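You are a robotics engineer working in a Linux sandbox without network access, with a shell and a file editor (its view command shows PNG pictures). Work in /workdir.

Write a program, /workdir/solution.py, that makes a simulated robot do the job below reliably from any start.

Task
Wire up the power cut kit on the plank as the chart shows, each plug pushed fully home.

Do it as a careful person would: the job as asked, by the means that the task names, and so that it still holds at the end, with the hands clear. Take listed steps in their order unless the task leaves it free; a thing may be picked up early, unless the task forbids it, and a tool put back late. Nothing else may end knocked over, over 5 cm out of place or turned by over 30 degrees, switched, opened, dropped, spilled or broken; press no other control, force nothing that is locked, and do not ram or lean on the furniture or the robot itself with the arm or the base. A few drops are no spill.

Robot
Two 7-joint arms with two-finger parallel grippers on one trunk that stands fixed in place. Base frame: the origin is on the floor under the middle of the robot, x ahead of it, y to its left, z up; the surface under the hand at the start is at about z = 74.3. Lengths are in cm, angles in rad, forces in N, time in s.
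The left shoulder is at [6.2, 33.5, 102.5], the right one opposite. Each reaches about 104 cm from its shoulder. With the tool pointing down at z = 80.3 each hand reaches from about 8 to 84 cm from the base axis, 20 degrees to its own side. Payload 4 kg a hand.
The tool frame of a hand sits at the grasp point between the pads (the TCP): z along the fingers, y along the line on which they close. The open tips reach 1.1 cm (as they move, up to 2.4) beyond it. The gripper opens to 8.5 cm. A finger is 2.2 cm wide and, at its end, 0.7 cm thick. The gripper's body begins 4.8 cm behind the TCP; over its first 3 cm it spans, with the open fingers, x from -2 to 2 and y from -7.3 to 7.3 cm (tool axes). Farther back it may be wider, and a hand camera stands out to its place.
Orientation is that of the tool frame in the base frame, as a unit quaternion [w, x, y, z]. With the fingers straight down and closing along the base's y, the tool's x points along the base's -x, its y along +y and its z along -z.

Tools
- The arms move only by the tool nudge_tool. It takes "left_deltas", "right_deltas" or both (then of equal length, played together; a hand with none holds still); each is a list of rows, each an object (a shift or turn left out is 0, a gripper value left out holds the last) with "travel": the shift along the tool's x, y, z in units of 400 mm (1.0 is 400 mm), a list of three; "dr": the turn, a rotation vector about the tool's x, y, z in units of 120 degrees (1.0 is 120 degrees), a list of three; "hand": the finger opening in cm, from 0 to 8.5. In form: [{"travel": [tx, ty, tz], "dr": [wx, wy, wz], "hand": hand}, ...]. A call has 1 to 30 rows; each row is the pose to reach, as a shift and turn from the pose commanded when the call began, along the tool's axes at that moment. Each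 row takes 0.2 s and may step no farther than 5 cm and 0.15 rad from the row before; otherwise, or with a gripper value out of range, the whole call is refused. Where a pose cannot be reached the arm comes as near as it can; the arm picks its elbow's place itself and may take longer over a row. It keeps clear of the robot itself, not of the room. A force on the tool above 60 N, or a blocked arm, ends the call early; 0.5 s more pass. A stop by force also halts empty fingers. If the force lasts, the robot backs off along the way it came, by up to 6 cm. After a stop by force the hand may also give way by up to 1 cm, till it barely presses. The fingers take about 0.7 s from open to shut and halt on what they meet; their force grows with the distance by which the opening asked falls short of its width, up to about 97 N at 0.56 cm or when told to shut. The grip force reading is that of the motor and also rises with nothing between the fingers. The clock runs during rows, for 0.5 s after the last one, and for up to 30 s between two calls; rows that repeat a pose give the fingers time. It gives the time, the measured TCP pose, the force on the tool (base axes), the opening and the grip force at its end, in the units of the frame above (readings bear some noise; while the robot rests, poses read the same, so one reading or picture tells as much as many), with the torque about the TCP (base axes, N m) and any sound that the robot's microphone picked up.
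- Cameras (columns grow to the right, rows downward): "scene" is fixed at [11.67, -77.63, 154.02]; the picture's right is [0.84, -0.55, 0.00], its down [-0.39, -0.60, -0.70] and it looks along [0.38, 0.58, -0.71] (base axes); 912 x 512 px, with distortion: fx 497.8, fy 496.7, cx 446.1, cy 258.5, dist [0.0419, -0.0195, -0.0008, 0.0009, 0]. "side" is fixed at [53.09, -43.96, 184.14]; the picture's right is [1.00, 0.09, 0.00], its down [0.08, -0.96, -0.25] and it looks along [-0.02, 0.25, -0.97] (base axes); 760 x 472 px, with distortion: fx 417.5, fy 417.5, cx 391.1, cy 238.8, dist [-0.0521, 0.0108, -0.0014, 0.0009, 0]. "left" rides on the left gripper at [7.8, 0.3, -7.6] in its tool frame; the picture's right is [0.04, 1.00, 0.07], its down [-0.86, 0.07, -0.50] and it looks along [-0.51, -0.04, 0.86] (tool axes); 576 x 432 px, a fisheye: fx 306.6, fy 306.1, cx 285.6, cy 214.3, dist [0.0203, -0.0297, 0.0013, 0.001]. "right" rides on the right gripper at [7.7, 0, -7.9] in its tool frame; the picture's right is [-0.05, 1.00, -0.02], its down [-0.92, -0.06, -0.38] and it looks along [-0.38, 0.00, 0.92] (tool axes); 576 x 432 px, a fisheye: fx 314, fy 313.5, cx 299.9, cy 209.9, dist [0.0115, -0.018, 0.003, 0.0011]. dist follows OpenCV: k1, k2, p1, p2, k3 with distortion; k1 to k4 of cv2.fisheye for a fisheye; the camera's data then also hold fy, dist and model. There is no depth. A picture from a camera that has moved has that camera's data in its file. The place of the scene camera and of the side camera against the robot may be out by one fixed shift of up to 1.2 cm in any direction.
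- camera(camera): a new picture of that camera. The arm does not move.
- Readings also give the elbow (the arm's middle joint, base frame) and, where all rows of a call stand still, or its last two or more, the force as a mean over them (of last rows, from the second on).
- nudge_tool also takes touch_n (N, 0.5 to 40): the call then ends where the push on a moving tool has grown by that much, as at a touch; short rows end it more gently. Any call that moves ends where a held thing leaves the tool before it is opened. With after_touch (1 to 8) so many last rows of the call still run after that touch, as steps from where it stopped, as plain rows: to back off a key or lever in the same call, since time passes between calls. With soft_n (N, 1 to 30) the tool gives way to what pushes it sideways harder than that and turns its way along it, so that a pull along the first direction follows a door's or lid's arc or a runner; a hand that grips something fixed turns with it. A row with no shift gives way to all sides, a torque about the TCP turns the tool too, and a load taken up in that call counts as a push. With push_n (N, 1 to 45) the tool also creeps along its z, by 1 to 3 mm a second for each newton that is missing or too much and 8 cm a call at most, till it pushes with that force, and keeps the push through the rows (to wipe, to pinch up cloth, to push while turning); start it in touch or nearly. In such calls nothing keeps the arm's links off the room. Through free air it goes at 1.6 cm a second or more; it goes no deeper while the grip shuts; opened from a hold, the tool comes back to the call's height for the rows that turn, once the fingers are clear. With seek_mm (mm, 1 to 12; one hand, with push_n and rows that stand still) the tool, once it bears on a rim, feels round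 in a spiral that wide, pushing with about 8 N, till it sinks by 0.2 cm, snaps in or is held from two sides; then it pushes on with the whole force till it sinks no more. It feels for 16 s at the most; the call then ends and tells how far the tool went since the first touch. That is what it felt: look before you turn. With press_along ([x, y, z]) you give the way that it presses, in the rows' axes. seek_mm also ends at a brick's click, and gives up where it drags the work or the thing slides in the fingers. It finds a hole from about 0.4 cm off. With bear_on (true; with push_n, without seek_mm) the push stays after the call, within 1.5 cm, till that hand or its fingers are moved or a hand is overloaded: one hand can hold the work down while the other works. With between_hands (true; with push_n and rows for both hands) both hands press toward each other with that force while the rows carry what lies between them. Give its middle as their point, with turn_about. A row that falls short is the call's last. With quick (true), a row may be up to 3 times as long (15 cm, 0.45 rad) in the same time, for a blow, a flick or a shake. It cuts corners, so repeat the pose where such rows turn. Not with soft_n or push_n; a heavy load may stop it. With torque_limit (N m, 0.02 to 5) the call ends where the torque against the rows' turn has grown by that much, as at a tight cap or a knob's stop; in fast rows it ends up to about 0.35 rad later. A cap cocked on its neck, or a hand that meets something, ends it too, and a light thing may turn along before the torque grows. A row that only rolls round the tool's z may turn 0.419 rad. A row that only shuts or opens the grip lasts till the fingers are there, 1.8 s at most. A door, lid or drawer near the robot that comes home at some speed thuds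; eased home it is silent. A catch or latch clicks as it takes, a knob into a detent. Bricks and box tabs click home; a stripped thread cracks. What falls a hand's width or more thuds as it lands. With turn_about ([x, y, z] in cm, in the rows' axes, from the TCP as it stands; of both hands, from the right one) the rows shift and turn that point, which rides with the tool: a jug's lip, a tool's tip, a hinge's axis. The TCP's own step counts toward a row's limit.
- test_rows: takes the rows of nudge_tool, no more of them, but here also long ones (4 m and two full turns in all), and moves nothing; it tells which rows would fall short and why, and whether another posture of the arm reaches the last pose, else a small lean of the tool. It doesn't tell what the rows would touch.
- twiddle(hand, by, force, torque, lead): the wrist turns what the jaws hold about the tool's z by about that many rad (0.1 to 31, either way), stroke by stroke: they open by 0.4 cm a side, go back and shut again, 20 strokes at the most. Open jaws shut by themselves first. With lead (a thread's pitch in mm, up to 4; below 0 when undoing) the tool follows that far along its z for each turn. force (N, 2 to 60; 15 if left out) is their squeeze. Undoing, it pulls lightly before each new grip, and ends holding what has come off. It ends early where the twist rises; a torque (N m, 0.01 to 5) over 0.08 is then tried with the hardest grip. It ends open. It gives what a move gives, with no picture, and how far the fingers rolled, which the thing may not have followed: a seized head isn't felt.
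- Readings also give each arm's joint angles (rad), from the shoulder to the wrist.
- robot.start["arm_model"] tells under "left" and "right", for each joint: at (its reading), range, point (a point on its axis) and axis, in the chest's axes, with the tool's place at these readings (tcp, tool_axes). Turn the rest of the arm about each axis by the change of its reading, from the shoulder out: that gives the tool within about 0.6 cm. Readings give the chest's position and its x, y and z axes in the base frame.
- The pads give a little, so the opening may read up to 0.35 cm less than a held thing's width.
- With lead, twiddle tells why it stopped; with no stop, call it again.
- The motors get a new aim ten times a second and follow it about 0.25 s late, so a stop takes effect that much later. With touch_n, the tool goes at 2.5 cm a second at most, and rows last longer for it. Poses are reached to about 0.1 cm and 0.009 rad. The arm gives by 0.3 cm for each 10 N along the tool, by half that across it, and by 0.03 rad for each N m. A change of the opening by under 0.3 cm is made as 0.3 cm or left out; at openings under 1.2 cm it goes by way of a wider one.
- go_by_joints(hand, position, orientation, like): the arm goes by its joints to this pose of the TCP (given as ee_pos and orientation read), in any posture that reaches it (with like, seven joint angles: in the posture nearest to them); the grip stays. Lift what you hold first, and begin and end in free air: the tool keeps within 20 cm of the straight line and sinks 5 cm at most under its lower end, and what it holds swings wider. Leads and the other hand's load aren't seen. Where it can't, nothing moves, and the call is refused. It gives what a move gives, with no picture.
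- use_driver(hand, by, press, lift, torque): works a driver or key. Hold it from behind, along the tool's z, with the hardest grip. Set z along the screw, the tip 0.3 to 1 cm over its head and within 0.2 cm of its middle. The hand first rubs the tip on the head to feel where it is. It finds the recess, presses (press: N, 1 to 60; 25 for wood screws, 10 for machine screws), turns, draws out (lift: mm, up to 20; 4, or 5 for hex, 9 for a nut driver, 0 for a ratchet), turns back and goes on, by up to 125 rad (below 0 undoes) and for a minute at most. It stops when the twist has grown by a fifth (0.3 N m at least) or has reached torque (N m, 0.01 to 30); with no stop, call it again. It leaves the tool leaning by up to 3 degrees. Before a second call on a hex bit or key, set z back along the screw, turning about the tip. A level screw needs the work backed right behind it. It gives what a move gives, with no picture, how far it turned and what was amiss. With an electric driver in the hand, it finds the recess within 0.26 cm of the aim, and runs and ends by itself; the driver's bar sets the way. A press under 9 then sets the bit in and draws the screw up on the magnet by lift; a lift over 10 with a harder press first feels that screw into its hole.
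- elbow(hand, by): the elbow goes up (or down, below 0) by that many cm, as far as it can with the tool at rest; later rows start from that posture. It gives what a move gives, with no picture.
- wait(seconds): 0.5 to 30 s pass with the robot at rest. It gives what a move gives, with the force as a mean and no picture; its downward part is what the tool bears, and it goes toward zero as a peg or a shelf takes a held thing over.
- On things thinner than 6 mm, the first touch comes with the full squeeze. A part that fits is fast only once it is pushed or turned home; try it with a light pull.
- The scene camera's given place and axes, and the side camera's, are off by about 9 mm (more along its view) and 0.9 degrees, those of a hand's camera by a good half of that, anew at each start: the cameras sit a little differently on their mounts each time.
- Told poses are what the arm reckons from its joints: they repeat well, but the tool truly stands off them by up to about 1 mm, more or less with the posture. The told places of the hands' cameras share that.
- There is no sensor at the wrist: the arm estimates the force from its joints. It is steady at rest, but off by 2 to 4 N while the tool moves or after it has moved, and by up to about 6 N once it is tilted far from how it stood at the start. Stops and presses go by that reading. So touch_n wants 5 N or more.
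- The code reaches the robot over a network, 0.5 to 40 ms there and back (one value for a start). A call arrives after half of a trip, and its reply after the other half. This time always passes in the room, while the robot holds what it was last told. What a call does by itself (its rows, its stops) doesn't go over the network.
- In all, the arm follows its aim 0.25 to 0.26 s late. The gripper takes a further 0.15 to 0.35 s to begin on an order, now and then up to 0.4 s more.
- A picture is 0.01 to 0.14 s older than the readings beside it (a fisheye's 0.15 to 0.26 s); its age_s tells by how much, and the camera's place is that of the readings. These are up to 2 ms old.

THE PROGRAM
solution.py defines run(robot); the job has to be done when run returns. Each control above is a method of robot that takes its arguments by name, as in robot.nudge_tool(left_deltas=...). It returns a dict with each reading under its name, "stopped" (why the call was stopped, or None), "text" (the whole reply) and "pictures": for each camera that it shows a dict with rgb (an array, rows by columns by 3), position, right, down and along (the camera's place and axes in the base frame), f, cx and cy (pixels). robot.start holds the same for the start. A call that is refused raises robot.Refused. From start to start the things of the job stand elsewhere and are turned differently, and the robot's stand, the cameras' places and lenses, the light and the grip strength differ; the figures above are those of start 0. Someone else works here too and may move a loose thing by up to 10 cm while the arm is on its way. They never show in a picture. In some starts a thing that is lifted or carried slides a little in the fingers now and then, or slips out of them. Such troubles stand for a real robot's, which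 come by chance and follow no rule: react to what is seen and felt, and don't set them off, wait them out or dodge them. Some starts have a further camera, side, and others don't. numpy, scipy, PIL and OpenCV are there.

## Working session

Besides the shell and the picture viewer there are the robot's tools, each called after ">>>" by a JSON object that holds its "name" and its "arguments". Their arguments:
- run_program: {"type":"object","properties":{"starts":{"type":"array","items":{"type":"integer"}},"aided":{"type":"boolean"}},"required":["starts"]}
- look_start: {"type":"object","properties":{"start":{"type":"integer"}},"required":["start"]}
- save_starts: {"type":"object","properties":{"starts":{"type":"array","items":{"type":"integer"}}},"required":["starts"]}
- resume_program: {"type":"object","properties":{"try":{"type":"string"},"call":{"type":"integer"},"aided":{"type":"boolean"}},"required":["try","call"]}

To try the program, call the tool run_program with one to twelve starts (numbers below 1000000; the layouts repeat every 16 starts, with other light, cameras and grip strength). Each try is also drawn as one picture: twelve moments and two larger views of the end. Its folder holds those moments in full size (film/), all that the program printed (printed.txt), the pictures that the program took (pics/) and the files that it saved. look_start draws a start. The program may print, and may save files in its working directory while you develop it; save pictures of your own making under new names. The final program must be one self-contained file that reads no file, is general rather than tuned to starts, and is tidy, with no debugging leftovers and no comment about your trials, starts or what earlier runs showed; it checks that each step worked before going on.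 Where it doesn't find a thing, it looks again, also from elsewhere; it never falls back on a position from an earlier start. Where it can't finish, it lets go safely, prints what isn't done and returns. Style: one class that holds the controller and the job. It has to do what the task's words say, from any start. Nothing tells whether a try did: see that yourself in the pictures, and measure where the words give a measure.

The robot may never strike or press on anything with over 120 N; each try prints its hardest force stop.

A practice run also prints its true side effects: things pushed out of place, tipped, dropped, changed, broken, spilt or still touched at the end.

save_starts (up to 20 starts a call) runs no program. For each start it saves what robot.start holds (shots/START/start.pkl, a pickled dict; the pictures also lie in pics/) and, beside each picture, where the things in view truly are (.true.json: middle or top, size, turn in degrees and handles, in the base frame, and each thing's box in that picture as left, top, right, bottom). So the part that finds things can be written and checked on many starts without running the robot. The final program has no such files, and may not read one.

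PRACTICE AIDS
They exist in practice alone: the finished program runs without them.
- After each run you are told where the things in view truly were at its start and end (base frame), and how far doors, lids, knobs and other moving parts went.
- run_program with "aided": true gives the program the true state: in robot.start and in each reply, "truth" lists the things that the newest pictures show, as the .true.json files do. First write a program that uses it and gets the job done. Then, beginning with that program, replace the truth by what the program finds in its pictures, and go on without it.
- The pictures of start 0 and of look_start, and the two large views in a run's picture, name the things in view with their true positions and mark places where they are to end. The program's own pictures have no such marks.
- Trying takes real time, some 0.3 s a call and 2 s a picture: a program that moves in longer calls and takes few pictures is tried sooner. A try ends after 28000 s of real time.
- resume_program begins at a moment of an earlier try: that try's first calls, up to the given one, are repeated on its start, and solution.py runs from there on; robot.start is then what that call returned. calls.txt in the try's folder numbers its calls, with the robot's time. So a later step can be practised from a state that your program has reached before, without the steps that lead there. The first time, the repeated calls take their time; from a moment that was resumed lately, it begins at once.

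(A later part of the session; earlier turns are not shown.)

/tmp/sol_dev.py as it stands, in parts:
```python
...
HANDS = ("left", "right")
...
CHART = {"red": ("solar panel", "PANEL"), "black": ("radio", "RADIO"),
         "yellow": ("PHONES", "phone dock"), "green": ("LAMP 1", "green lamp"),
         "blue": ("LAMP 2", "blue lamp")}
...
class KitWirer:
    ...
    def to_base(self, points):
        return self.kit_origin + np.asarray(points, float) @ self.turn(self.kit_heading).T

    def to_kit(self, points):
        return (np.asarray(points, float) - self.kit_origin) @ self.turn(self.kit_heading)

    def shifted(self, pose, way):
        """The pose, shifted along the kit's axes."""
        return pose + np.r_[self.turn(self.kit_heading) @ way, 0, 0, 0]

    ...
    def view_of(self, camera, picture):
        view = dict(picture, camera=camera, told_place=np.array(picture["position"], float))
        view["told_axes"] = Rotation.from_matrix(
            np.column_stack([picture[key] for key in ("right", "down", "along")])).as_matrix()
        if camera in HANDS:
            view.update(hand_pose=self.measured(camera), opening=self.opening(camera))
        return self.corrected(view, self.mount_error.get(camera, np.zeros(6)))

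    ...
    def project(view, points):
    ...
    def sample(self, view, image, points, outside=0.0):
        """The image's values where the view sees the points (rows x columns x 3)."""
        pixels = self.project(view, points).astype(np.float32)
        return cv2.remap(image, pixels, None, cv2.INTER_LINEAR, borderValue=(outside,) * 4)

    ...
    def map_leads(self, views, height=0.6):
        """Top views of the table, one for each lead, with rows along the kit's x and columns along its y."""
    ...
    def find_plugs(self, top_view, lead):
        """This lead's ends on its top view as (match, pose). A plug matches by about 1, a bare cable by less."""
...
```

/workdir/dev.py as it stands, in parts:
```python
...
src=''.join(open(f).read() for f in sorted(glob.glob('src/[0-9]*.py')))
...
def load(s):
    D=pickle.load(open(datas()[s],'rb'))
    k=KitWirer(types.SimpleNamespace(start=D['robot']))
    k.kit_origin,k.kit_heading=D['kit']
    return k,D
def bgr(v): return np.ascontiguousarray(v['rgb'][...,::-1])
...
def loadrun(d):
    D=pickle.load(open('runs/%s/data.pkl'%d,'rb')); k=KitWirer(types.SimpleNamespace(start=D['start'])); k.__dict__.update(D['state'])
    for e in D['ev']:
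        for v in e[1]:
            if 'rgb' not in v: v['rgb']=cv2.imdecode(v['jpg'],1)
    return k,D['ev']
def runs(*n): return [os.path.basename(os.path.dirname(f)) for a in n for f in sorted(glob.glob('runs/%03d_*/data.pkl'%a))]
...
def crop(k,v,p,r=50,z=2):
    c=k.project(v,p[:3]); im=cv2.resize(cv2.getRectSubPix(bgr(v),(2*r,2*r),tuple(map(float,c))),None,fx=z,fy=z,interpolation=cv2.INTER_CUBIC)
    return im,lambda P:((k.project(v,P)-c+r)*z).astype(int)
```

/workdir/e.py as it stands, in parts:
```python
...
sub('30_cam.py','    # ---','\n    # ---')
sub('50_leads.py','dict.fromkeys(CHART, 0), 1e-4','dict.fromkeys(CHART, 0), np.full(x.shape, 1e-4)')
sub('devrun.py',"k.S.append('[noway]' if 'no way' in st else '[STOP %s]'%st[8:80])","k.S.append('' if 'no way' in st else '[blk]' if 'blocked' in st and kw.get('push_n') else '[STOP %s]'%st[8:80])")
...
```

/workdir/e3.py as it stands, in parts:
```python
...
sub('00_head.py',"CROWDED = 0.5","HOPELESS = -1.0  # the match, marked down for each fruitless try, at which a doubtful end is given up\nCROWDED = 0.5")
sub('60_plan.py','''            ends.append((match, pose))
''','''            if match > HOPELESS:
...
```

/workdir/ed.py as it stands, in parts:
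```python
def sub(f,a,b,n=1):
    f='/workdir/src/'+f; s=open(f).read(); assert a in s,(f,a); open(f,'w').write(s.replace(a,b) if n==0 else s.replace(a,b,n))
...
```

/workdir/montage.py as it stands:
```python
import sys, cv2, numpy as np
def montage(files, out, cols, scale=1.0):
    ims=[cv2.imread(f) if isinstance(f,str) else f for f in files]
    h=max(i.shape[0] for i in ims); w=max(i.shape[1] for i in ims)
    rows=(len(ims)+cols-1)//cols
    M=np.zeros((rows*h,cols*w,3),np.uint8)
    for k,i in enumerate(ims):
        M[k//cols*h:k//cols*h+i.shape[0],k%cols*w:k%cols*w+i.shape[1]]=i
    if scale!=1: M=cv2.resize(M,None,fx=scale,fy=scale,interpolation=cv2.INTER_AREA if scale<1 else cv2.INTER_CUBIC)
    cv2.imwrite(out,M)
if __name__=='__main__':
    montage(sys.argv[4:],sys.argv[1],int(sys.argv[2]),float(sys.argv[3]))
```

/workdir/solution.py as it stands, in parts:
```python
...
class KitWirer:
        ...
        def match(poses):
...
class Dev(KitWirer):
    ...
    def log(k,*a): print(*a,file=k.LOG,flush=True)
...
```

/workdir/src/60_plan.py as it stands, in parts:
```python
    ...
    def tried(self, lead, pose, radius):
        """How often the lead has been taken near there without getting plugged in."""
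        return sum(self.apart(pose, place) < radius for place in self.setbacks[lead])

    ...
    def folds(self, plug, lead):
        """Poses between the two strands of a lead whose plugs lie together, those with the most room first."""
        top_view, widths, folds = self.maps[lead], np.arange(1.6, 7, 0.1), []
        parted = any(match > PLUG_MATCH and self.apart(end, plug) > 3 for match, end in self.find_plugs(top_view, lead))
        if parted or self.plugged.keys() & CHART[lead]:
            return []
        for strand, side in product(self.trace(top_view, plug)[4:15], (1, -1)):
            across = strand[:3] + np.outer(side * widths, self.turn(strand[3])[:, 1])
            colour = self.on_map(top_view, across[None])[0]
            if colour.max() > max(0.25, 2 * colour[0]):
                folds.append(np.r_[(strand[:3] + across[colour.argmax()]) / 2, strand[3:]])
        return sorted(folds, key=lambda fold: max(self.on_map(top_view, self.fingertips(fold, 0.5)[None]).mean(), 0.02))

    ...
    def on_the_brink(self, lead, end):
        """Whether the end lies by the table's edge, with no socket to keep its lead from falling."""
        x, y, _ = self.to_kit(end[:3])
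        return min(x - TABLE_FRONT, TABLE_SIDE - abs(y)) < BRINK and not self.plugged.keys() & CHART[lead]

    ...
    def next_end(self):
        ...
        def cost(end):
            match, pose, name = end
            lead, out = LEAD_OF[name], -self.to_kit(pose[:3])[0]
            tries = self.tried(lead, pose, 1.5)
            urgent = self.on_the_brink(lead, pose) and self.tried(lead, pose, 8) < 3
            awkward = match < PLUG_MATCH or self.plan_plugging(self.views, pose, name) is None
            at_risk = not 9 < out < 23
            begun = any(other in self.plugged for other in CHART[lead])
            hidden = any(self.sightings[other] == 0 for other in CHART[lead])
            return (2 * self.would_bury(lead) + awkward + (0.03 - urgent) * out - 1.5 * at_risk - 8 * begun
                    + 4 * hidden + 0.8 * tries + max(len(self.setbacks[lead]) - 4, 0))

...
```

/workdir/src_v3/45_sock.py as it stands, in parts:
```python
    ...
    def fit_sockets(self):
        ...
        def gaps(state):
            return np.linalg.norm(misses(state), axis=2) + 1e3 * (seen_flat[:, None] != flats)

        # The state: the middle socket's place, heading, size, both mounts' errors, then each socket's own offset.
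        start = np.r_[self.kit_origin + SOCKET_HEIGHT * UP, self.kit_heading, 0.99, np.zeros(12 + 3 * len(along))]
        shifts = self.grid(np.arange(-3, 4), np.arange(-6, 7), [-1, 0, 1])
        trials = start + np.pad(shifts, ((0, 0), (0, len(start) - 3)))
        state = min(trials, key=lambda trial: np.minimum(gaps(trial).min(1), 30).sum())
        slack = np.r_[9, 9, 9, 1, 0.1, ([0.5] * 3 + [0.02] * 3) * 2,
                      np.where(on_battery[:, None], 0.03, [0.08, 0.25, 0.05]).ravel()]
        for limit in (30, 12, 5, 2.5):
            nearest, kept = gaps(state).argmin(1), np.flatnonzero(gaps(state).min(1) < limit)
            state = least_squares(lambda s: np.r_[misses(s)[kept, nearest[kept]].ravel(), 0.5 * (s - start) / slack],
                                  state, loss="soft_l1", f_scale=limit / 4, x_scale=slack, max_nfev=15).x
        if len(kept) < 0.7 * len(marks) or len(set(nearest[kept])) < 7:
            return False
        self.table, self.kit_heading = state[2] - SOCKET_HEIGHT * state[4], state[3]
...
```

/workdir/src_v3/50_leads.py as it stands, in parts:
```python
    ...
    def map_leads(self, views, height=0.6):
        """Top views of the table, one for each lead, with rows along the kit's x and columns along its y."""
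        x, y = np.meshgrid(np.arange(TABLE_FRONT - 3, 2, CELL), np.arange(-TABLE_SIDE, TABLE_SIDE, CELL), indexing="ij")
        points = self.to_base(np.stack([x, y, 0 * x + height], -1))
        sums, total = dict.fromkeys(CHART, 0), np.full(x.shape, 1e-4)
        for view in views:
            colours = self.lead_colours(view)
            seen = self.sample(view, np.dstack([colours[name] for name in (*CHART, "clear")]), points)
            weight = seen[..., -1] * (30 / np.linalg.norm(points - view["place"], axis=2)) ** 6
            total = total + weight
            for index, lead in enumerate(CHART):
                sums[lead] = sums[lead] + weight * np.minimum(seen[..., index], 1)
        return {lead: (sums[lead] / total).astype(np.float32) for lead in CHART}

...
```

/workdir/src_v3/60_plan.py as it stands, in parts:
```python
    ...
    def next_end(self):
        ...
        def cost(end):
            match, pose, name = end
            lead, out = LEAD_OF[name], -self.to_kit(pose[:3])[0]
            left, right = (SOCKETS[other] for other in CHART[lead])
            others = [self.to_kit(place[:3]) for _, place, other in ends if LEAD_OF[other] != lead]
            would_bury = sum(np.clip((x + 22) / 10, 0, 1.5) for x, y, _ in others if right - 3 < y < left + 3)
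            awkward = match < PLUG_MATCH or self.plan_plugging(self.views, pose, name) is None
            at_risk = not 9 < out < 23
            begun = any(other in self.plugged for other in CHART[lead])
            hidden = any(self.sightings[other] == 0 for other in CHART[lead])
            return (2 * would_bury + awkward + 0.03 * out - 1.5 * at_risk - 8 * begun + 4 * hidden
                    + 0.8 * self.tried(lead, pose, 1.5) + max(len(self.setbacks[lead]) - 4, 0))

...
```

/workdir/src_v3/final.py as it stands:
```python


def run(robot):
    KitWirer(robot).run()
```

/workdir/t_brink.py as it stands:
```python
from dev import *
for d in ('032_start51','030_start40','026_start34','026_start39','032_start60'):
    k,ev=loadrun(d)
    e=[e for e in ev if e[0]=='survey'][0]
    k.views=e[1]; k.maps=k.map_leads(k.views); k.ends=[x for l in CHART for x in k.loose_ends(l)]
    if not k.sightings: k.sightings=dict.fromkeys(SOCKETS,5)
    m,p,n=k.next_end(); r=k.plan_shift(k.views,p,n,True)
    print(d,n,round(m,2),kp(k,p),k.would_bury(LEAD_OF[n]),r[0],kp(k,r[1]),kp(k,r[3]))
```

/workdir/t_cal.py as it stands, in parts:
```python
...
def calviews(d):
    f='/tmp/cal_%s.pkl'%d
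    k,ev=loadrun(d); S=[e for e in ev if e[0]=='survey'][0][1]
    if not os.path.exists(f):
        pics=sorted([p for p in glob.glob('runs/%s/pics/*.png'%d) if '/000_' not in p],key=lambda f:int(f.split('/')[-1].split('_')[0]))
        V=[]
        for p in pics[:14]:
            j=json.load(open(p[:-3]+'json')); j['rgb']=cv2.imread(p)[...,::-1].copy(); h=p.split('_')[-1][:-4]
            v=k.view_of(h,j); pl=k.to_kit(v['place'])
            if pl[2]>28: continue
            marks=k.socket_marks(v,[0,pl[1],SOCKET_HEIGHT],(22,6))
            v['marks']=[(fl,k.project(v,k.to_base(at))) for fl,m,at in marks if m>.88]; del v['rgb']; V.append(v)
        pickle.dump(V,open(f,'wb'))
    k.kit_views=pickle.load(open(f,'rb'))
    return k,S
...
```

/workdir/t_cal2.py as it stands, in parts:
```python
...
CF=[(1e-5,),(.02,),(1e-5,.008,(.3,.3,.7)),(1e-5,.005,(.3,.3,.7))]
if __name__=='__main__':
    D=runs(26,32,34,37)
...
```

```bash
cd /workdir && cat > e4.py <<'E'
from ed import *
sub('45_sock.py',"([0.5] * 3 + [0.02] * 3) * 2","[0.35, 0.35, 0.7, 0.007, 0.007, 0.007] * 2")
sub('60_plan.py',"if parted or self.plugged.keys() & CHART[lead]:","if parted or self.plugged.keys() & CHART[lead] or self.on_the_brink(lead, plug):")
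E
python3 e4.py; cat > t_exp.py <<'E'
from dev import *
from multiprocessing import Pool
def one(d):
    k,ev=loadrun(d); S=[e for e in ev if e[0]=='survey']; out=[]
    for e in (S[0],S[len(S)//2]):
        o=[]
        for ex in (6,14,30):
            ns={}; exec(src.replace('axis=2)) ** 6','axis=2)) ** %d'%ex).replace('np.full(x.shape, 1e-4)','np.full(x.shape, 1e-16)'),ns)
            M=ns['KitWirer'].map_leads(k,e[1]); r=[]
            for l in CHART:
                n=2-len(set(e[2])&set(CHART[l])); m=[a for a,_ in k.find_plugs(M[l],l)]+[0,0,0] if n else []
                if n: r.append((m[n-1],m[n]))
            o.append(r)
        out.append(np.array(o))
    return np.concatenate(out,1)
if __name__=='__main__':
    with Pool(2) as p: R=np.concatenate(p.map(one,[d for d in runs(26,32,34,37) if '86' not in d],1),1)
    for r in R: print('true',r[:,0].mean().round(3),np.sort(r[:,0])[:14],'false',r[:,1].mean().round(3),np.sort(r[:,1])[-6:],(r[:,0]-r[:,1]<.15).sum())
E
time OMP_NUM_THREADS=1 python3 t_exp.py
```

```text
true 1.166 [0.59 0.74 0.79 0.81 0.88 0.89 0.95 0.95 0.97 0.98 0.99 1.   1.   1.  ] false 0.607 [0.81 0.84 0.87 0.9  1.   1.03] 2
true 1.202 [0.58 0.78 0.79 0.94 0.95 0.96 0.98 1.   1.03 1.04 1.05 1.05 1.05 1.05] false 0.63 [0.89 0.9  0.93 0.99 1.04 1.04] 3
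true 1.219 [0.62 0.74 0.81 0.95 0.99 1.01 1.03 1.03 1.05 1.05 1.06 1.06 1.06 1.07] false 0.642 [0.88 0.91 0.94 1.   1.05 1.05] 4
real	2m48.903s
user	5m19.089s
sys	0m2.015s
```

```bash
cd /workdir && python3 - <<'E'
from ed import *
sub('50_leads.py','axis=2)) ** 6','axis=2)) ** 12')
sub('50_leads.py','np.full(x.shape, 1e-4)','np.full(x.shape, 1e-7)')
sub('60_plan.py','''            tries = self.tried(lead, pose, 1.5)
''','')
sub('60_plan.py','0.8 * tries','0.8 * self.tried(lead, pose, 1.5)')
s=open('src/20_arms.py').read(); open('src/20_arms.py','w').write(s.rstrip('\n')+'\n')
E
cat src/[0-9]*.py src/final.py > solution.py; awk 'length>120' solution.py; python3 -c "import solution"; python3 - <<'E'
import re
s=open('/workdir/solution.py').read()
print([s[m.end():m.end()+30] for m in re.finditer(r'\n\n\n',s)])
E
sed -n '/def on_the_brink/,/return min(self.ends/p;/def work_on/,/def wire_up/p' solution.py; python3 t_brink.py | cut -c1-60
```

```text
['class KitWirer:\n    """The con', 'def run(robot):\n    KitWirer(r']
    def on_the_brink(self, lead, end):
        """Whether the end lies by the table's edge, with no socket to keep its lead from falling."""
        x, y, _ = self.to_kit(end[:3])
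        return min(x - TABLE_FRONT, TABLE_SIDE - abs(y)) < BRINK and not self.plugged.keys() & CHART[lead]

    def would_bury(self, lead):
        """About how many loose plugs the lead would hang over or fence in, once it is plugged in.

        They count more under the black lead, which is hard to see and to keep the fingers off."""
        left, right = (SOCKETS[name] for name in CHART[lead])
        others = [self.to_kit(pose[:3]) for _, pose, name in self.ends if LEAD_OF[name] != lead]
        count = sum(np.clip((x + 22) / 10, 0, 1.5) for x, y, _ in others if right - 3 < y < left + 3)
        return count * (1.5 if lead == "black" else 1)

    def next_end(self):
        """The loose end that is best dealt with next: (match, pose, name of its socket), or None."""
        def cost(end):
            match, pose, name = end
            lead, out = LEAD_OF[name], -self.to_kit(pose[:3])[0]
            urgent = self.on_the_brink(lead, pose) and self.tried(lead, pose, 8) < 3
            awkward = match < PLUG_MATCH or self.plan_plugging(self.views, pose, name) is None
            at_risk = not 9 < out < 23
            begun = any(other in self.plugged for other in CHART[lead])
            hidden = any(self.sightings[other] == 0 for other in CHART[lead])
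            return (2 * self.would_bury(lead) + awkward + (0.03 - urgent) * out - 1.5 * at_risk - 8 * begun
                    + 4 * hidden + 0.8 * self.tried(lead, pose, 1.5) + max(len(self.setbacks[lead]) - 4, 0))

        return min(self.ends, key=cost, default=None)
    def work_on(self, match, end, name):
        """Plugs the loose end in, or else moves it to where that can be done."""
        lead, plan = LEAD_OF[name], None
        views = self.close_views(end, name) if self.sight_socket(name) else []
        plug = self.measure_plug(views, lead, end) if views and match > 0.6 else None
        too_soon = self.on_the_brink(lead, end) and self.would_bury(lead) > 1.5 and len(self.setbacks[lead]) < 2
        if not (plug is None or too_soon or np.abs(plug[4:]).max() > 60 * DEG or self.tried(lead, plug, 0.5)):
            plan = self.plan_plugging(views, plug, name)
        if plan is not None:
            self.plug_in(views, plug, name, *plan)
            if name not in self.plugged:
                self.setbacks[lead].append(plug)
        elif spreading := self.plan_spreading(end, lead):
            self.spread(*spreading)
        else:
            self.shift(views, end if plug is None else plug, name, plug is not None)

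    def wire_up(self):
032_start51 PHONES 1.27 [-28.35  -7.6    0.49 135.     0.   
030_start40 RADIO 1.29 [-28.65  17.45   0.49 -97.5    0.    
026_start34 RADIO 1.24 [ -27.15   18.8     0.49 -112.5     0
026_start39 PHONES 1.28 [-27.9   -2.5    0.49 112.5    0.   
032_start60 green lamp 1.22 [ -25.8  -30.1    0.6 -127.5    
```

>>> {"name": "run_program", "arguments": {"starts": [112,113,114,115,116,117,118,119]}}

```text
start 112: the program ran to its end; ended at 1703 s after 911 calls; force stops 0; side effects: none; picture: runs/038_start112/film.png
truly, at the start (base frame, cm): red lead middle [59.0, 4.6, 74.5]; red plug middle [58.2, -6.4, 74.9], turned -159.0 degrees; red plug middle [60.3, -8.2, 74.9], turned -177.0 degrees; black lead middle [53.3, 20.3, 74.6]; black plug middle [43.1, 13.0, 74.8], turned 118.0 degrees; black plug middle [54.5, 12.4, 74.8], turned 161.0 degrees; yellow lead middle [44.2, -7.2, 74.6]; yellow plug middle [48.1, 3.7, 74.8], turned -27.0 degrees; yellow plug middle [47.5, -0.3, 74.8], turned -13.0 degrees; green lead middle [52.9, -50.4, 74.6]; green plug middle [42.1, -54.4, 74.9], turned 127.0 degrees; green plug middle [46.1, -60.6, 74.9], turned 120.0 degrees; blue lead middle [43.9, -18.2, 74.6]; blue plug middle [48.3, -6.2, 74.9], turned -31.0 degrees; blue plug middle [53.8, -10.2, 74.9], turned -74.0 degrees
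truly, at the end (base frame, cm): red lead middle [58.4, 11.9, 76.4]; red plug middle [65.3, -3.6, 79.0], turned -100.0 degrees; red plug middle [69.6, 24.5, 79.0], turned -98.0 degrees; black lead middle [58.3, 2.9, 76.8]; black plug middle [64.6, -8.1, 79.0], turned -100.0 degrees; black plug middle [67.5, 11.3, 79.0], turned -99.0 degrees; yellow lead middle [56.1, -22.4, 77.2]; yellow plug middle [64.0, -12.5, 79.0], turned -99.0 degrees; yellow plug middle [61.0, -31.8, 79.0], turned -100.0 degrees; green lead middle [56.8, -29.5, 76.8]; green plug middle [59.4, -42.2, 79.0], turned 81.0 degrees; green plug middle [63.3, -17.0, 79.0], turned -99.0 degrees; blue lead middle [51.7, -35.0, 76.0]; blue plug middle [62.6, -21.4, 78.9], turned -98.0 degrees; blue plug middle [57.9, -52.0, 79.0], turned -100.0 degrees

start 113: the program ran to its end; ended at 1563 s after 866 calls; force stops 0; side effects: none; picture: runs/038_start113/film.png
truly, at the start (base frame, cm): red lead middle [51.1, 53.5, 73.8]; red plug middle [54.4, 44.6, 73.7], turned -138.0 degrees; red plug middle [54.7, 40.4, 73.8], turned -159.0 degrees; black lead middle [42.8, 42.4, 73.3]; black plug middle [41.3, 30.4, 73.6], turned -173.0 degrees; black plug middle [51.8, 36.6, 73.6], turned -144.0 degrees; yellow lead middle [42.6, 9.7, 73.3]; yellow plug middle [43.4, 19.3, 73.6], turned -24.0 degrees; yellow plug middle [49.0, 18.4, 73.6], turned -32.0 degrees; green lead middle [68.0, -15.0, 73.3]; green plug middle [65.0, -22.9, 73.7], turned -158.0 degrees; green plug middle [72.1, -28.8, 73.7], turned -175.0 degrees; blue lead middle [68.2, -3.9, 73.5]; blue plug middle [56.7, 0.5, 73.7], turned 90.0 degrees; blue plug middle [64.9, 8.7, 73.7], turned 38.0 degrees
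truly, at the end (base frame, cm): red lead middle [52.7, 44.6, 75.3]; red plug middle [64.4, 32.2, 77.8], turned -80.0 degrees; red plug middle [59.3, 60.1, 77.8], turned -79.0 degrees; black lead middle [55.5, 35.4, 75.6]; black plug middle [65.2, 27.7, 77.8], turned -80.0 degrees; black plug middle [61.7, 46.9, 77.8], turned -80.0 degrees; yellow lead middle [62.9, 11.9, 76.2]; yellow plug middle [66.0, 23.2, 77.8], turned -79.0 degrees; yellow plug middle [69.5, 4.1, 77.8], turned -79.0 degrees; green lead middle [60.3, 4.6, 75.5]; green plug middle [71.4, -6.2, 77.8], turned -80.0 degrees; green plug middle [66.8, 18.8, 77.8], turned -80.0 degrees; blue lead middle [62.1, -2.2, 75.1]; blue plug middle [67.6, 14.4, 77.9], turned -79.0 degrees; blue plug middle [73.2, -16.0, 77.8], turned -81.0 degrees

start 114: the program ran to its end; ended at 1703 s after 922 calls; force stops 0; side effects: none; picture: runs/038_start114/film.png
truly, at the start (base frame, cm): red lead middle [58.5, 5.5, 73.6]; red plug middle [52.8, -5.7, 73.9], turned 152.0 degrees; red plug middle [61.1, -6.3, 73.9], turned -159.0 degrees; black lead middle [54.8, 13.6, 73.5]; black plug middle [47.7, 6.8, 73.8], turned 145.0 degrees; black plug middle [50.3, 4.3, 73.8], turned 150.0 degrees; yellow lead middle [58.5, -27.0, 73.5]; yellow plug middle [54.3, -17.8, 73.8], turned 12.0 degrees; yellow plug middle [58.6, -16.9, 73.8], turned 12.0 degrees; green lead middle [40.6, -28.9, 73.6]; green plug middle [35.0, -42.3, 73.9], turned 153.0 degrees; green plug middle [47.3, -36.5, 73.9], turned 168.0 degrees; blue lead middle [53.5, -40.8, 73.5]; blue plug middle [50.7, -29.1, 73.9], turned 8.0 degrees; blue plug middle [53.5, -27.4, 73.9], turned 1.0 degrees
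truly, at the end (base frame, cm): red lead middle [65.1, 7.0, 75.5]; red plug middle [70.6, -8.9, 78.0], turned -105.0 degrees; red plug middle [77.5, 18.6, 78.0], turned -102.0 degrees; black lead middle [69.0, -2.9, 76.2]; black plug middle [69.5, -13.3, 78.0], turned -105.0 degrees; black plug middle [74.2, 5.6, 78.0], turned -104.0 degrees; yellow lead middle [59.6, -26.3, 76.3]; yellow plug middle [68.4, -17.7, 78.0], turned -103.0 degrees; yellow plug middle [63.7, -36.6, 78.0], turned -105.0 degrees; green lead middle [55.4, -32.5, 75.4]; green plug middle [61.1, -46.8, 77.9], turned -104.0 degrees; green plug middle [67.3, -22.1, 78.0], turned -104.0 degrees; blue lead middle [53.5, -40.5, 75.3]; blue plug middle [66.2, -26.5, 78.0], turned -103.0 degrees; blue plug middle [58.6, -56.5, 78.0], turned -105.0 degrees

start 115: the program ran to its end; ended at 2507 s after 1415 calls; force stops 0; side effects: none; picture: runs/038_start115/film.png
truly, at the start (base frame, cm): red lead middle [62.2, 30.0, 75.0]; red plug middle [58.8, 18.8, 75.4], turned 166.0 degrees; red plug middle [69.7, 18.1, 75.4], turned -153.0 degrees; black lead middle [56.0, 10.2, 75.0]; black plug middle [56.1, -0.8, 75.3], turned -155.0 degrees; black plug middle [64.2, 3.6, 75.3], turned -163.0 degrees; yellow lead middle [48.8, -13.8, 75.2]; yellow plug middle [40.8, -9.2, 75.3], turned 31.0 degrees; yellow plug middle [44.8, -3.1, 75.3], turned 31.0 degrees; green lead middle [49.7, -23.1, 75.2]; green plug middle [50.1, -29.9, 75.4], turned 164.0 degrees; green plug middle [42.9, -35.0, 75.4], turned 167.0 degrees; blue lead middle [63.1, -19.9, 75.0]; blue plug middle [61.8, -6.5, 75.4], turned -4.0 degrees; blue plug middle [63.1, -8.0, 75.4], turned 2.0 degrees
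truly, at the end (base frame, cm): red lead middle [63.7, 18.7, 77.3]; red plug middle [69.4, 3.7, 79.5], turned -98.0 degrees; red plug middle [73.3, 32.1, 79.4], turned -97.0 degrees; black lead middle [62.0, 10.4, 77.7]; black plug middle [68.9, -0.6, 79.4], turned -102.0 degrees; black plug middle [71.5, 18.7, 79.4], turned -98.0 degrees; yellow lead middle [60.8, -14.2, 77.9]; yellow plug middle [68.4, -5.1, 79.5], turned -97.0 degrees; yellow plug middle [65.8, -24.4, 79.4], turned -98.0 degrees; green lead middle [57.8, -21.5, 77.0]; green plug middle [64.3, -34.8, 79.4], turned -98.0 degrees; green plug middle [67.8, -9.5, 79.4], turned -96.0 degrees; blue lead middle [55.8, -28.1, 76.9]; blue plug middle [67.2, -13.9, 79.5], turned -96.0 degrees; blue plug middle [63.0, -44.7, 79.4], turned -99.0 degrees

start 116: the program ran to its end; ended at 3958 s after 2361 calls; force stops 0; side effects: none; picture: runs/038_start116/film.png
truly, at the start (base frame, cm): red lead middle [55.7, 25.4, 73.7]; red plug middle [54.9, 13.0, 74.0], turned -173.0 degrees; red plug middle [59.3, 13.5, 74.0], turned -173.0 degrees; black lead middle [50.1, 25.1, 73.7]; black plug middle [44.3, 16.6, 73.8], turned 153.0 degrees; black plug middle [48.1, 15.2, 73.8], turned 160.0 degrees; yellow lead middle [58.3, -14.5, 73.7]; yellow plug middle [60.8, -6.6, 73.8], turned 14.0 degrees; yellow plug middle [57.6, -4.2, 73.8], turned -9.0 degrees; green lead middle [56.8, -38.5, 74.1]; green plug middle [48.6, -42.8, 74.2], turned 129.0 degrees; green plug middle [52.4, -50.5, 74.0], turned 170.0 degrees; blue lead middle [59.5, -31.4, 73.7]; blue plug middle [51.5, -21.9, 74.0], turned 62.0 degrees; blue plug middle [64.1, -17.7, 74.0], turned -16.0 degrees
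truly, at the end (base frame, cm): red lead middle [59.7, 20.8, 75.5]; red plug middle [69.1, 6.7, 78.0], turned -89.0 degrees; red plug middle [68.4, 35.1, 78.0], turned -87.0 degrees; black lead middle [62.9, 12.4, 76.2]; black plug middle [69.2, 2.2, 78.0], turned 90.0 degrees; black plug middle [68.7, 21.7, 78.0], turned -88.0 degrees; yellow lead middle [61.6, -11.7, 76.2]; yellow plug middle [69.4, -2.3, 78.1], turned -88.0 degrees; yellow plug middle [69.7, -21.6, 78.0], turned -94.0 degrees; green lead middle [63.4, -20.1, 77.2]; green plug middle [70.2, -32.3, 78.1], turned -89.0 degrees; green plug middle [69.5, -6.9, 78.1], turned -86.0 degrees; blue lead middle [62.7, -26.8, 75.9]; blue plug middle [69.6, -11.3, 78.1], turned -89.0 degrees; blue plug middle [70.5, -42.2, 78.1], turned -90.0 degrees

start 117: the program ran to its end; ended at 2002 s after 1056 calls; force stops 0; side effects: none; picture: runs/038_start117/film.png
truly, at the start (base frame, cm): red lead middle [57.4, 28.9, 74.7]; red plug middle [64.9, 17.5, 74.8], turned -160.0 degrees; red plug middle [66.7, 24.2, 74.8], turned -146.0 degrees; black lead middle [51.6, 33.1, 74.5]; black plug middle [44.9, 27.1, 74.7], turned 127.0 degrees; black plug middle [47.2, 23.4, 74.7], turned 143.0 degrees; yellow lead middle [53.9, 4.3, 74.5]; yellow plug middle [46.6, 11.3, 74.7], turned 21.0 degrees; yellow plug middle [56.0, 15.9, 74.7], turned -2.0 degrees; green lead middle [53.0, -33.7, 74.6]; green plug middle [48.4, -45.8, 74.8], turned 178.0 degrees; green plug middle [63.7, -42.3, 74.8], turned -139.0 degrees; blue lead middle [54.6, -25.9, 74.5]; blue plug middle [50.8, -13.7, 74.8], turned 4.0 degrees; blue plug middle [58.8, -12.8, 74.8], turned -18.0 degrees
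truly, at the end (base frame, cm): red lead middle [59.1, 26.4, 76.0]; red plug middle [68.3, 11.9, 78.9], turned -89.0 degrees; red plug middle [67.2, 40.5, 78.8], turned -87.0 degrees; black lead middle [62.0, 16.9, 77.2]; black plug middle [68.4, 7.5, 78.9], turned -91.0 degrees; black plug middle [67.6, 27.0, 78.8], turned -88.0 degrees; yellow lead middle [60.5, -7.0, 77.0]; yellow plug middle [68.6, 3.0, 78.8], turned -87.0 degrees; yellow plug middle [69.3, -16.4, 78.8], turned -89.0 degrees; green lead middle [62.8, -14.0, 77.7]; green plug middle [69.7, -26.9, 78.9], turned -90.0 degrees; green plug middle [68.8, -1.4, 78.8], turned -88.0 degrees; blue lead middle [61.7, -19.4, 76.3]; blue plug middle [68.9, -5.8, 78.8], turned -88.0 degrees; blue plug middle [70.1, -36.9, 78.9], turned -89.0 degrees

start 118: the program ran to its end; ended at 1610 s after 868 calls; force stops 0; side effects: none; picture: runs/038_start118/film.png
truly, at the start (base frame, cm): red lead middle [51.4, 40.1, 75.1]; red plug middle [54.8, 27.2, 75.4], turned -156.0 degrees; red plug middle [64.8, 37.4, 75.4], turned -109.0 degrees; black lead middle [46.2, 39.4, 75.1]; black plug middle [43.2, 29.3, 75.2], turned 173.0 degrees; black plug middle [48.1, 29.7, 75.2], turned -179.0 degrees; yellow lead middle [48.1, 12.3, 75.0]; yellow plug middle [53.9, 19.9, 75.2], turned -10.0 degrees; yellow plug middle [58.1, 14.5, 75.2], turned -70.0 degrees; green lead middle [54.7, -21.1, 75.1]; green plug middle [57.7, -32.6, 75.4], turned -168.0 degrees; green plug middle [56.0, -31.9, 75.4], turned -176.0 degrees; blue lead middle [63.8, -15.0, 75.0]; blue plug middle [53.8, -5.6, 75.4], turned 30.0 degrees; blue plug middle [64.8, -2.0, 75.4], turned 59.0 degrees
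truly, at the end (base frame, cm): red lead middle [58.5, 31.6, 76.9]; red plug middle [68.1, 17.7, 79.5], turned -90.0 degrees; red plug middle [67.6, 46.0, 79.5], turned -88.0 degrees; black lead middle [59.7, 22.7, 77.2]; black plug middle [68.2, 13.1, 79.5], turned -89.0 degrees; black plug middle [67.8, 32.6, 79.5], turned -88.0 degrees; yellow lead middle [60.3, -0.8, 77.2]; yellow plug middle [68.1, 8.4, 79.5], turned -85.0 degrees; yellow plug middle [68.5, -10.8, 79.5], turned -92.0 degrees; green lead middle [63.4, -8.2, 78.4]; green plug middle [68.7, -21.4, 79.5], turned -91.0 degrees; green plug middle [68.3, 4.0, 79.5], turned -88.0 degrees; blue lead middle [63.1, -15.5, 77.4]; blue plug middle [68.4, -0.6, 79.4], turned -89.0 degrees; blue plug middle [68.9, -31.4, 79.4], turned -90.0 degrees

start 119: the program ran to its end; ended at 2960 s after 1633 calls; force stops 0; side effects: none; picture: runs/038_start119/film.png
truly, at the start (base frame, cm): red lead middle [58.1, 41.6, 75.2]; red plug middle [54.0, 37.3, 75.6], turned 173.0 degrees; red plug middle [56.7, 27.9, 75.6], turned -145.0 degrees; black lead middle [35.4, 41.6, 75.0]; black plug middle [40.1, 31.9, 75.4], turned -121.0 degrees; black plug middle [44.8, 37.9, 75.4], turned -137.0 degrees; yellow lead middle [46.0, 4.4, 75.4]; yellow plug middle [41.0, 13.0, 75.4], turned 21.0 degrees; yellow plug middle [45.4, 14.8, 75.4], turned 10.0 degrees; green lead middle [54.5, -17.3, 75.2]; green plug middle [49.0, -29.1, 75.6], turned 137.0 degrees; green plug middle [55.5, -25.5, 75.6], turned 125.0 degrees; blue lead middle [50.7, 4.3, 75.2]; blue plug middle [49.4, 17.5, 75.6], turned 5.0 degrees; blue plug middle [54.1, 16.5, 75.6], turned -11.0 degrees
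truly, at the end (base frame, cm): red lead middle [59.4, 43.2, 77.2]; red plug middle [63.1, 55.7, 79.5], turned -84.0 degrees; red plug middle [66.2, 27.2, 79.5], turned -85.0 degrees; black lead middle [57.3, 31.9, 77.4]; black plug middle [66.7, 22.8, 79.5], turned -84.0 degrees; black plug middle [64.5, 42.3, 79.6], turned -83.0 degrees; yellow lead middle [63.7, 7.4, 78.0]; yellow plug middle [67.1, 18.4, 79.6], turned -80.0 degrees; yellow plug middle [69.3, -0.9, 79.6], turned -84.0 degrees; green lead middle [64.9, 1.5, 78.0]; green plug middle [70.3, -11.3, 79.6], turned -86.0 degrees; green plug middle [67.6, 14.1, 79.6], turned -83.0 degrees; blue lead middle [61.3, -7.2, 77.0]; blue plug middle [68.1, 9.7, 79.6], turned -83.0 degrees; blue plug middle [71.4, -21.3, 79.5], turned -85.0 degrees
```

```bash
cd /workdir && cat > t_fin.py <<'E'
import sys,json
from dev import *
d,ref=sys.argv[1:3]; names=sys.argv[3].split(',')
k,ev=loadrun(ref); k.mount_error={h:np.zeros(6) for h in HANDS}
pics=sorted([p for p in glob.glob('runs/%s/pics/*.png'%d) if '/000_' not in p],key=lambda f:int(f.split('/')[-1].split('_')[0]))
V=[]
for p in pics:
    j=json.load(open(p[:-3]+'json')); h=p.split('_')[-1][:-4]; v=k.view_of(h,j); v['file']=p; v['at']=k.to_kit(v['place']); V.append(v)
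def rgb(v): v['rgb']=cv2.imread(v['file'])[...,::-1].copy(); return v
ims=[]
for n in names:
    y=k.to_kit(k.socket[n])[1]
    S=[(i,v) for i,v in enumerate(V) if abs(v['at'][0]+2)<.7 and abs(v['at'][2]-23)<.7 and abs(abs(v['at'][1]-y)-5)<.35 and np.linalg.norm(k.project(v,k.socket[n])[0]-v['cx'])<40]
    print(n,[i for i,v in S])
    for i,v in S[-6:]:
        im,_=crop(k,rgb(v),k.shifted(np.r_[k.socket[n],0,0,0],[-1.5,0,0]),50,2.4); cv2.putText(im,'%s %d'%(n,i),(3,15),0,.5,(0,255,255),1); ims.append(im)
montage(ims,'v/a.png',6)
ims=[]
S=[(i,v) for i,v in enumerate(V) if np.linalg.norm(v['at']-[-12,float(sys.argv[4]),36])<1.5]
print(len(S),len(V))
for i,v in S[::max(len(S)//20,1)][:24]:
    x=np.arange(6,-32,-.2); u=np.arange(float(sys.argv[4])+25,float(sys.argv[4])-25,-.2)
    im=k.sample(v,bgr(rgb(v)),k.to_base(np.stack(np.broadcast_arrays(x[:,None],u[None],.5),-1))); cv2.putText(im,str(i),(3,185),0,.5,(0,255,255),1); ims.append(im)
montage(ims,'v/b.png',6)
E
python3 t_fin.py 038_start116 037_start84 "phone dock,PHONES" 12
```

```text
phone dock [80, 81, 101, 102, 178, 179, 528, 529]
PHONES [48, 49, 72, 73, 74, 75, 172, 173, 512, 513, 522, 523]
46 534
```

View /workdir/v/a.png

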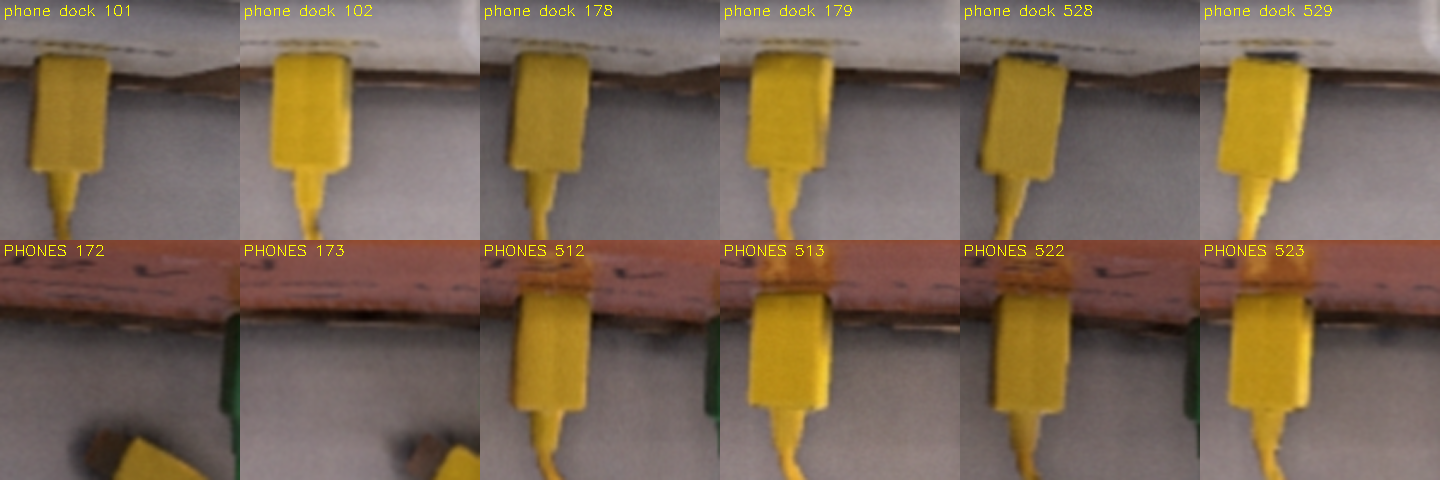

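View /workdir/v/b.png

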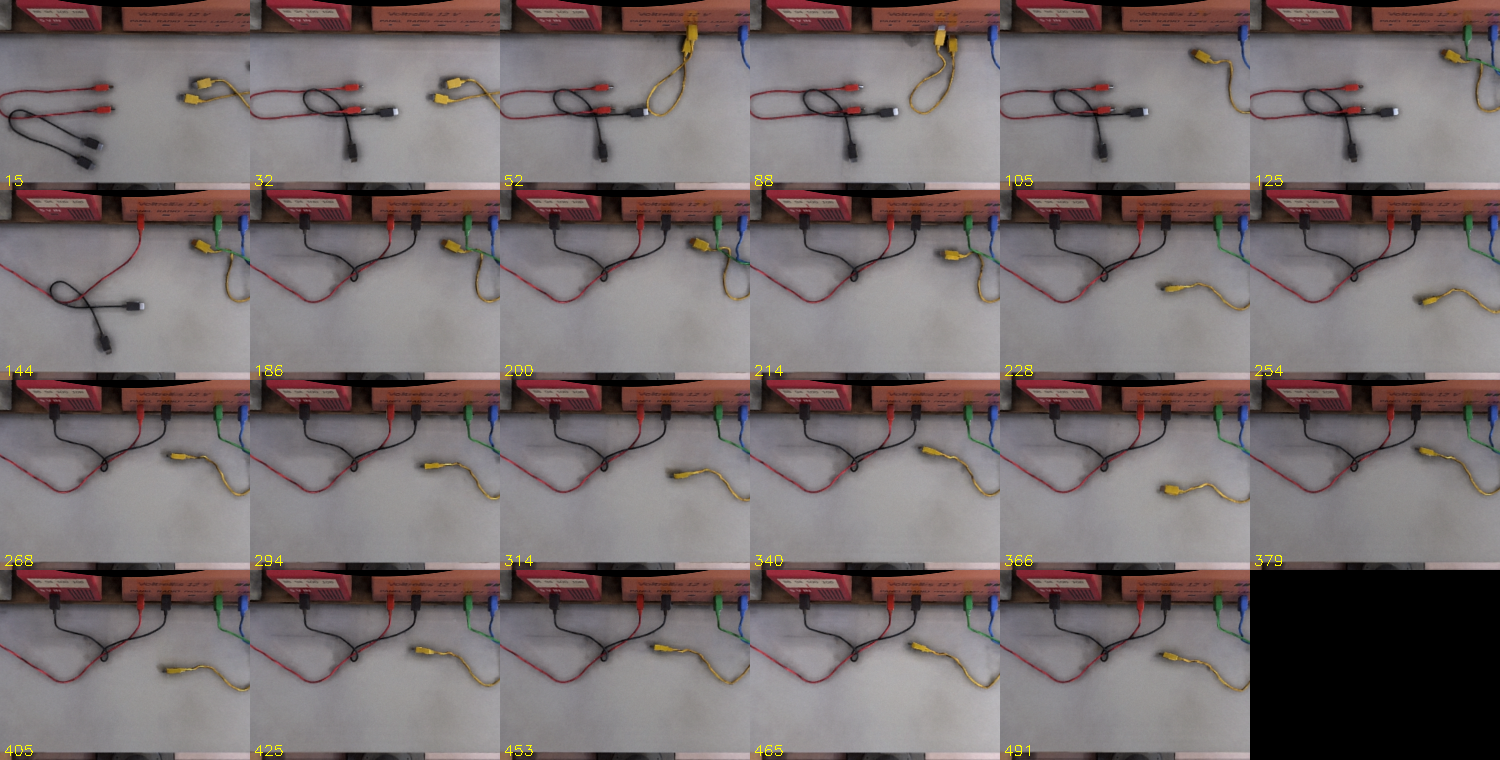

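```bash
cd /workdir && cp solution.py final_v4.py && cp -r src src_v4 && python3 - <<'E'
import glob,re,numpy as np,collections
np.set_printoptions(precision=2,suppress=True,linewidth=200)
LE={'solar panel':'red','PANEL':'red','radio':'black','RADIO':'black','PHONES':'yellow','phone dock':'yellow','LAMP 1':'green','green lamp':'green','LAMP 2':'blue','blue lamp':'blue'}
G=collections.defaultdict(list); big=[]
for f in glob.glob('runs/02[56]*/log.txt')+glob.glob('runs/03[0-47]*/log.txt'):
    S=collections.defaultdict(list)
    for l in open(f):
        m=re.match(r'SEAT (.*?) (-?\d\.\d+) ',l)
        if m: S[m[1]].append(float(m[2]))
    for n,g in S.items():
        if len(g)>1 and n in LE:
            G[LE[n]].append((g[0],g[-1]-g[0]))
            if g[-1]-g[0]>.07: big.append((f[5:16],n,g))
for l,a in G.items():
    a=np.array(a); print(l,len(a),'first',np.percentile(a[:,0],[0,10,50,90,97,100]),'growth',np.percentile(a[:,1],[0,5,50,90,97,100]))
print(big)
c=[l.split() for l in open('runs/038_start116/calls.txt')]
cams=[x for x in c if x[3]=='camera']; print(cams[228],cams[229])
E
for r in 032_start54 032_start57 032_start62 037_start99; do cat runs/$r/printed.txt | cut -c1-700; done; python3 t_fin.py 038_start119 034_start87 "PHONES" -12 >/dev/null
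```

```text
blue 68 first [-0.18  0.01  0.13  0.22  0.25  0.41] growth [-0.55 -0.11  0.    0.09  0.17  0.23]
yellow 68 first [0.   0.06 0.15 0.22 0.27 0.29] growth [-0.08 -0.06  0.    0.05  0.07  0.1 ]
green 68 first [-0.08  0.01  0.14  0.24  0.31  0.37] growth [-0.3  -0.16 -0.    0.1   0.13  0.18]
red 69 first [-0.25 -0.03  0.11  0.19  0.23  0.25] growth [-0.21 -0.11 -0.01  0.1   0.18  0.21]
black 68 first [-0.13 -0.    0.17  0.27  0.29  0.32] growth [-0.25 -0.18  0.    0.12  0.18  0.25]
[('026_start36', 'LAMP 1', [0.04, 0.12]), ('026_start32', 'PANEL', [0.06, 0.16]), ('026_start34', 'LAMP 1', [0.12, 0.29]), ('026_start35', 'LAMP 1', [0.14, 0.25]), ('026_start35', 'radio', [-0.0, 0.25]), ('026_start37', 'blue lamp', [0.02, 0.1]), ('026_start33', 'PANEL', [-0.15, 0.03]), ('026_start33', 'RADIO', [0.04, 0.15]), ('032_start58', 'LAMP 2', [-0.18, 0.05]), ('032_start58', 'green lamp', [-0.08, 0.01]), ('037_start79', 'PANEL', [0.02, 0.1]), ('034_start87', 'radio', [0.04, 0.22]), ('034_start87', 'blue lamp', [0.19, 0.33]), ('034_start87', 'LAMP 2', [0.1, 0.25]), ('030_start45', 'radio', [0.01, 0.16]), ('030_start41', 'solar panel', [-0.09, 0.12]), ('030_start42', 'LAMP 1', [0.06, 0.16]), ('037_start99', 'LAMP 1', [-0.02, 0.08]), ('037_start99', 'solar panel', [-0.1, 0.01]), ('037_start99', 'PANEL', [-0.04, 0.14]), ('037_start99', 'radio', [0.1, 0.18]), ('032_start60', 'solar panel', [0.01, 0.09]), ('032_start60', 'PANEL', [0.02, 0.16]), ('034_start72', 'blue lamp', [0.09, 0.17]), ('034_start72', 'LAMP 1', [0.12, 0.21]), ('034_start72', 'PANEL', [-0.03, 0.06]), ('030_start40', 'LAMP 2', [0.07, 0.17]), ('030_start40', 'phone dock', [0.11, 0.19]), ('030_start40', 'green lamp', [0.0, 0.11]), ('032_start51', 'radio', [0.26, 0.36]), ('037_start77', 'blue lamp', [-0.04, 0.15]), ('032_start63',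 'solar panel', [-0.25, -0.12]), ('032_start63', 'RADIO', [-0.09, 0.06]), ('032_start63', 'radio', [-0.13, 0.01]), ('032_start63', 'LAMP 1', [0.01, 0.19]), ('037_start74', 'PANEL', [-0.08, 0.07]), ('032_start57', 'blue lamp', [0.08, 0.22]), ('032_start57', 'green lamp', [-0.01, 0.12]), ('037_start73', 'radio', [0.08, 0.19]), ('037_start73', 'LAMP 1', [0.01, 0.1]), ('037_start84', 'green lamp', [0.09, 0.19]), ('037_start84', 'RADIO', [0.08, 0.23]), ('034_start75', 'PHONES', [0.06, 0.16]), ('034_start75', 'green lamp', [0.13, 0.21]), ('034_start76', 'blue lamp', [0.0, 0.17]), ('034_start76', 'LAMP 1', [0.1, 0.18]), ('034_start83', 'green lamp', [0.16, 0.15, 0.29]), ('034_start83', 'RADIO', [0.09, 0.21, 0.32])]
['1064', '1877.4', 's', 'camera'] ['1067', '1881.0', 's', 'camera']
 bluel:(kit) phone:0. PHONE:0. solar:0. PANEL:0. RADIO:0. radio:nofit,(-) radio:(edge) radio:aside1.01, radio:aside1.01, radio:(edge) radio:nofit,(-) radio:nofit,(-)take0.9/0.0, radio:nofit,(-)take0.1/0.1, radio:nofit,(-)take0.0/0.0, radio:nofit,(-)take0.1/0.1, radio:0. green:(spread) green:0. LAMP1:0. again bluel:(reach)carryX( the force on ), LAMP2:(reach) LAMP2:0. bluel:(reach) bluel:(reach) bluel:01. 2454
 solar:0. PANEL:0. radio:0. RADIO:(edge) RADIO:(edge) RADIO:01[blk]20. bluel:0. LAMP2:(crowd) LAMP2:01. phone:0. PHONE:0. LAMP1:0. green:01. 1679
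 solar:(kit) bluel:(kit) LAMP2:(kit) PANEL:01. solar:012. radio:(kit) RADIO:01. radio:nofit,(-)[thud] radio:(edge)take0.8/0.0, radio:(reach) radio:01. LAMP2:01. bluel:01. PHONE:01. phone:(kit) phone:01. green:(spread) green:01. LAMP1:01. 2020
 PHONE:(spread) PHONE:(spread) PHONE:(spread) again PHONE:(spread) again PHONE:(spread) again PHONE:(brink) again bluel:nofit,noplan, bluel:(kit) solar:(kit) again LAMP2:nofit,(-)take0.7/1.2,carryX(: the force on), bluel:(crowd) green:01. LAMP1:01. bluel:(crowd) bluel:01. LAMP2:(crowd) again LAMP2:nofit,(-) LAMP2:(crowd) LAMP2:(crowd)carryX( the force on ), LAMP2:carryX(: the force on), LAMP2:01. phone:01. PHONE:nofit,(-) again PHONE:(edge) again PHONE:(edge) again PHONE:(-) PHONE:01. solar:0. PANEL:01. radio:(kit)carryX(the force on t), again radio:(kit)carryX(the force on t), radio:01. RADIO:01. 3229
```

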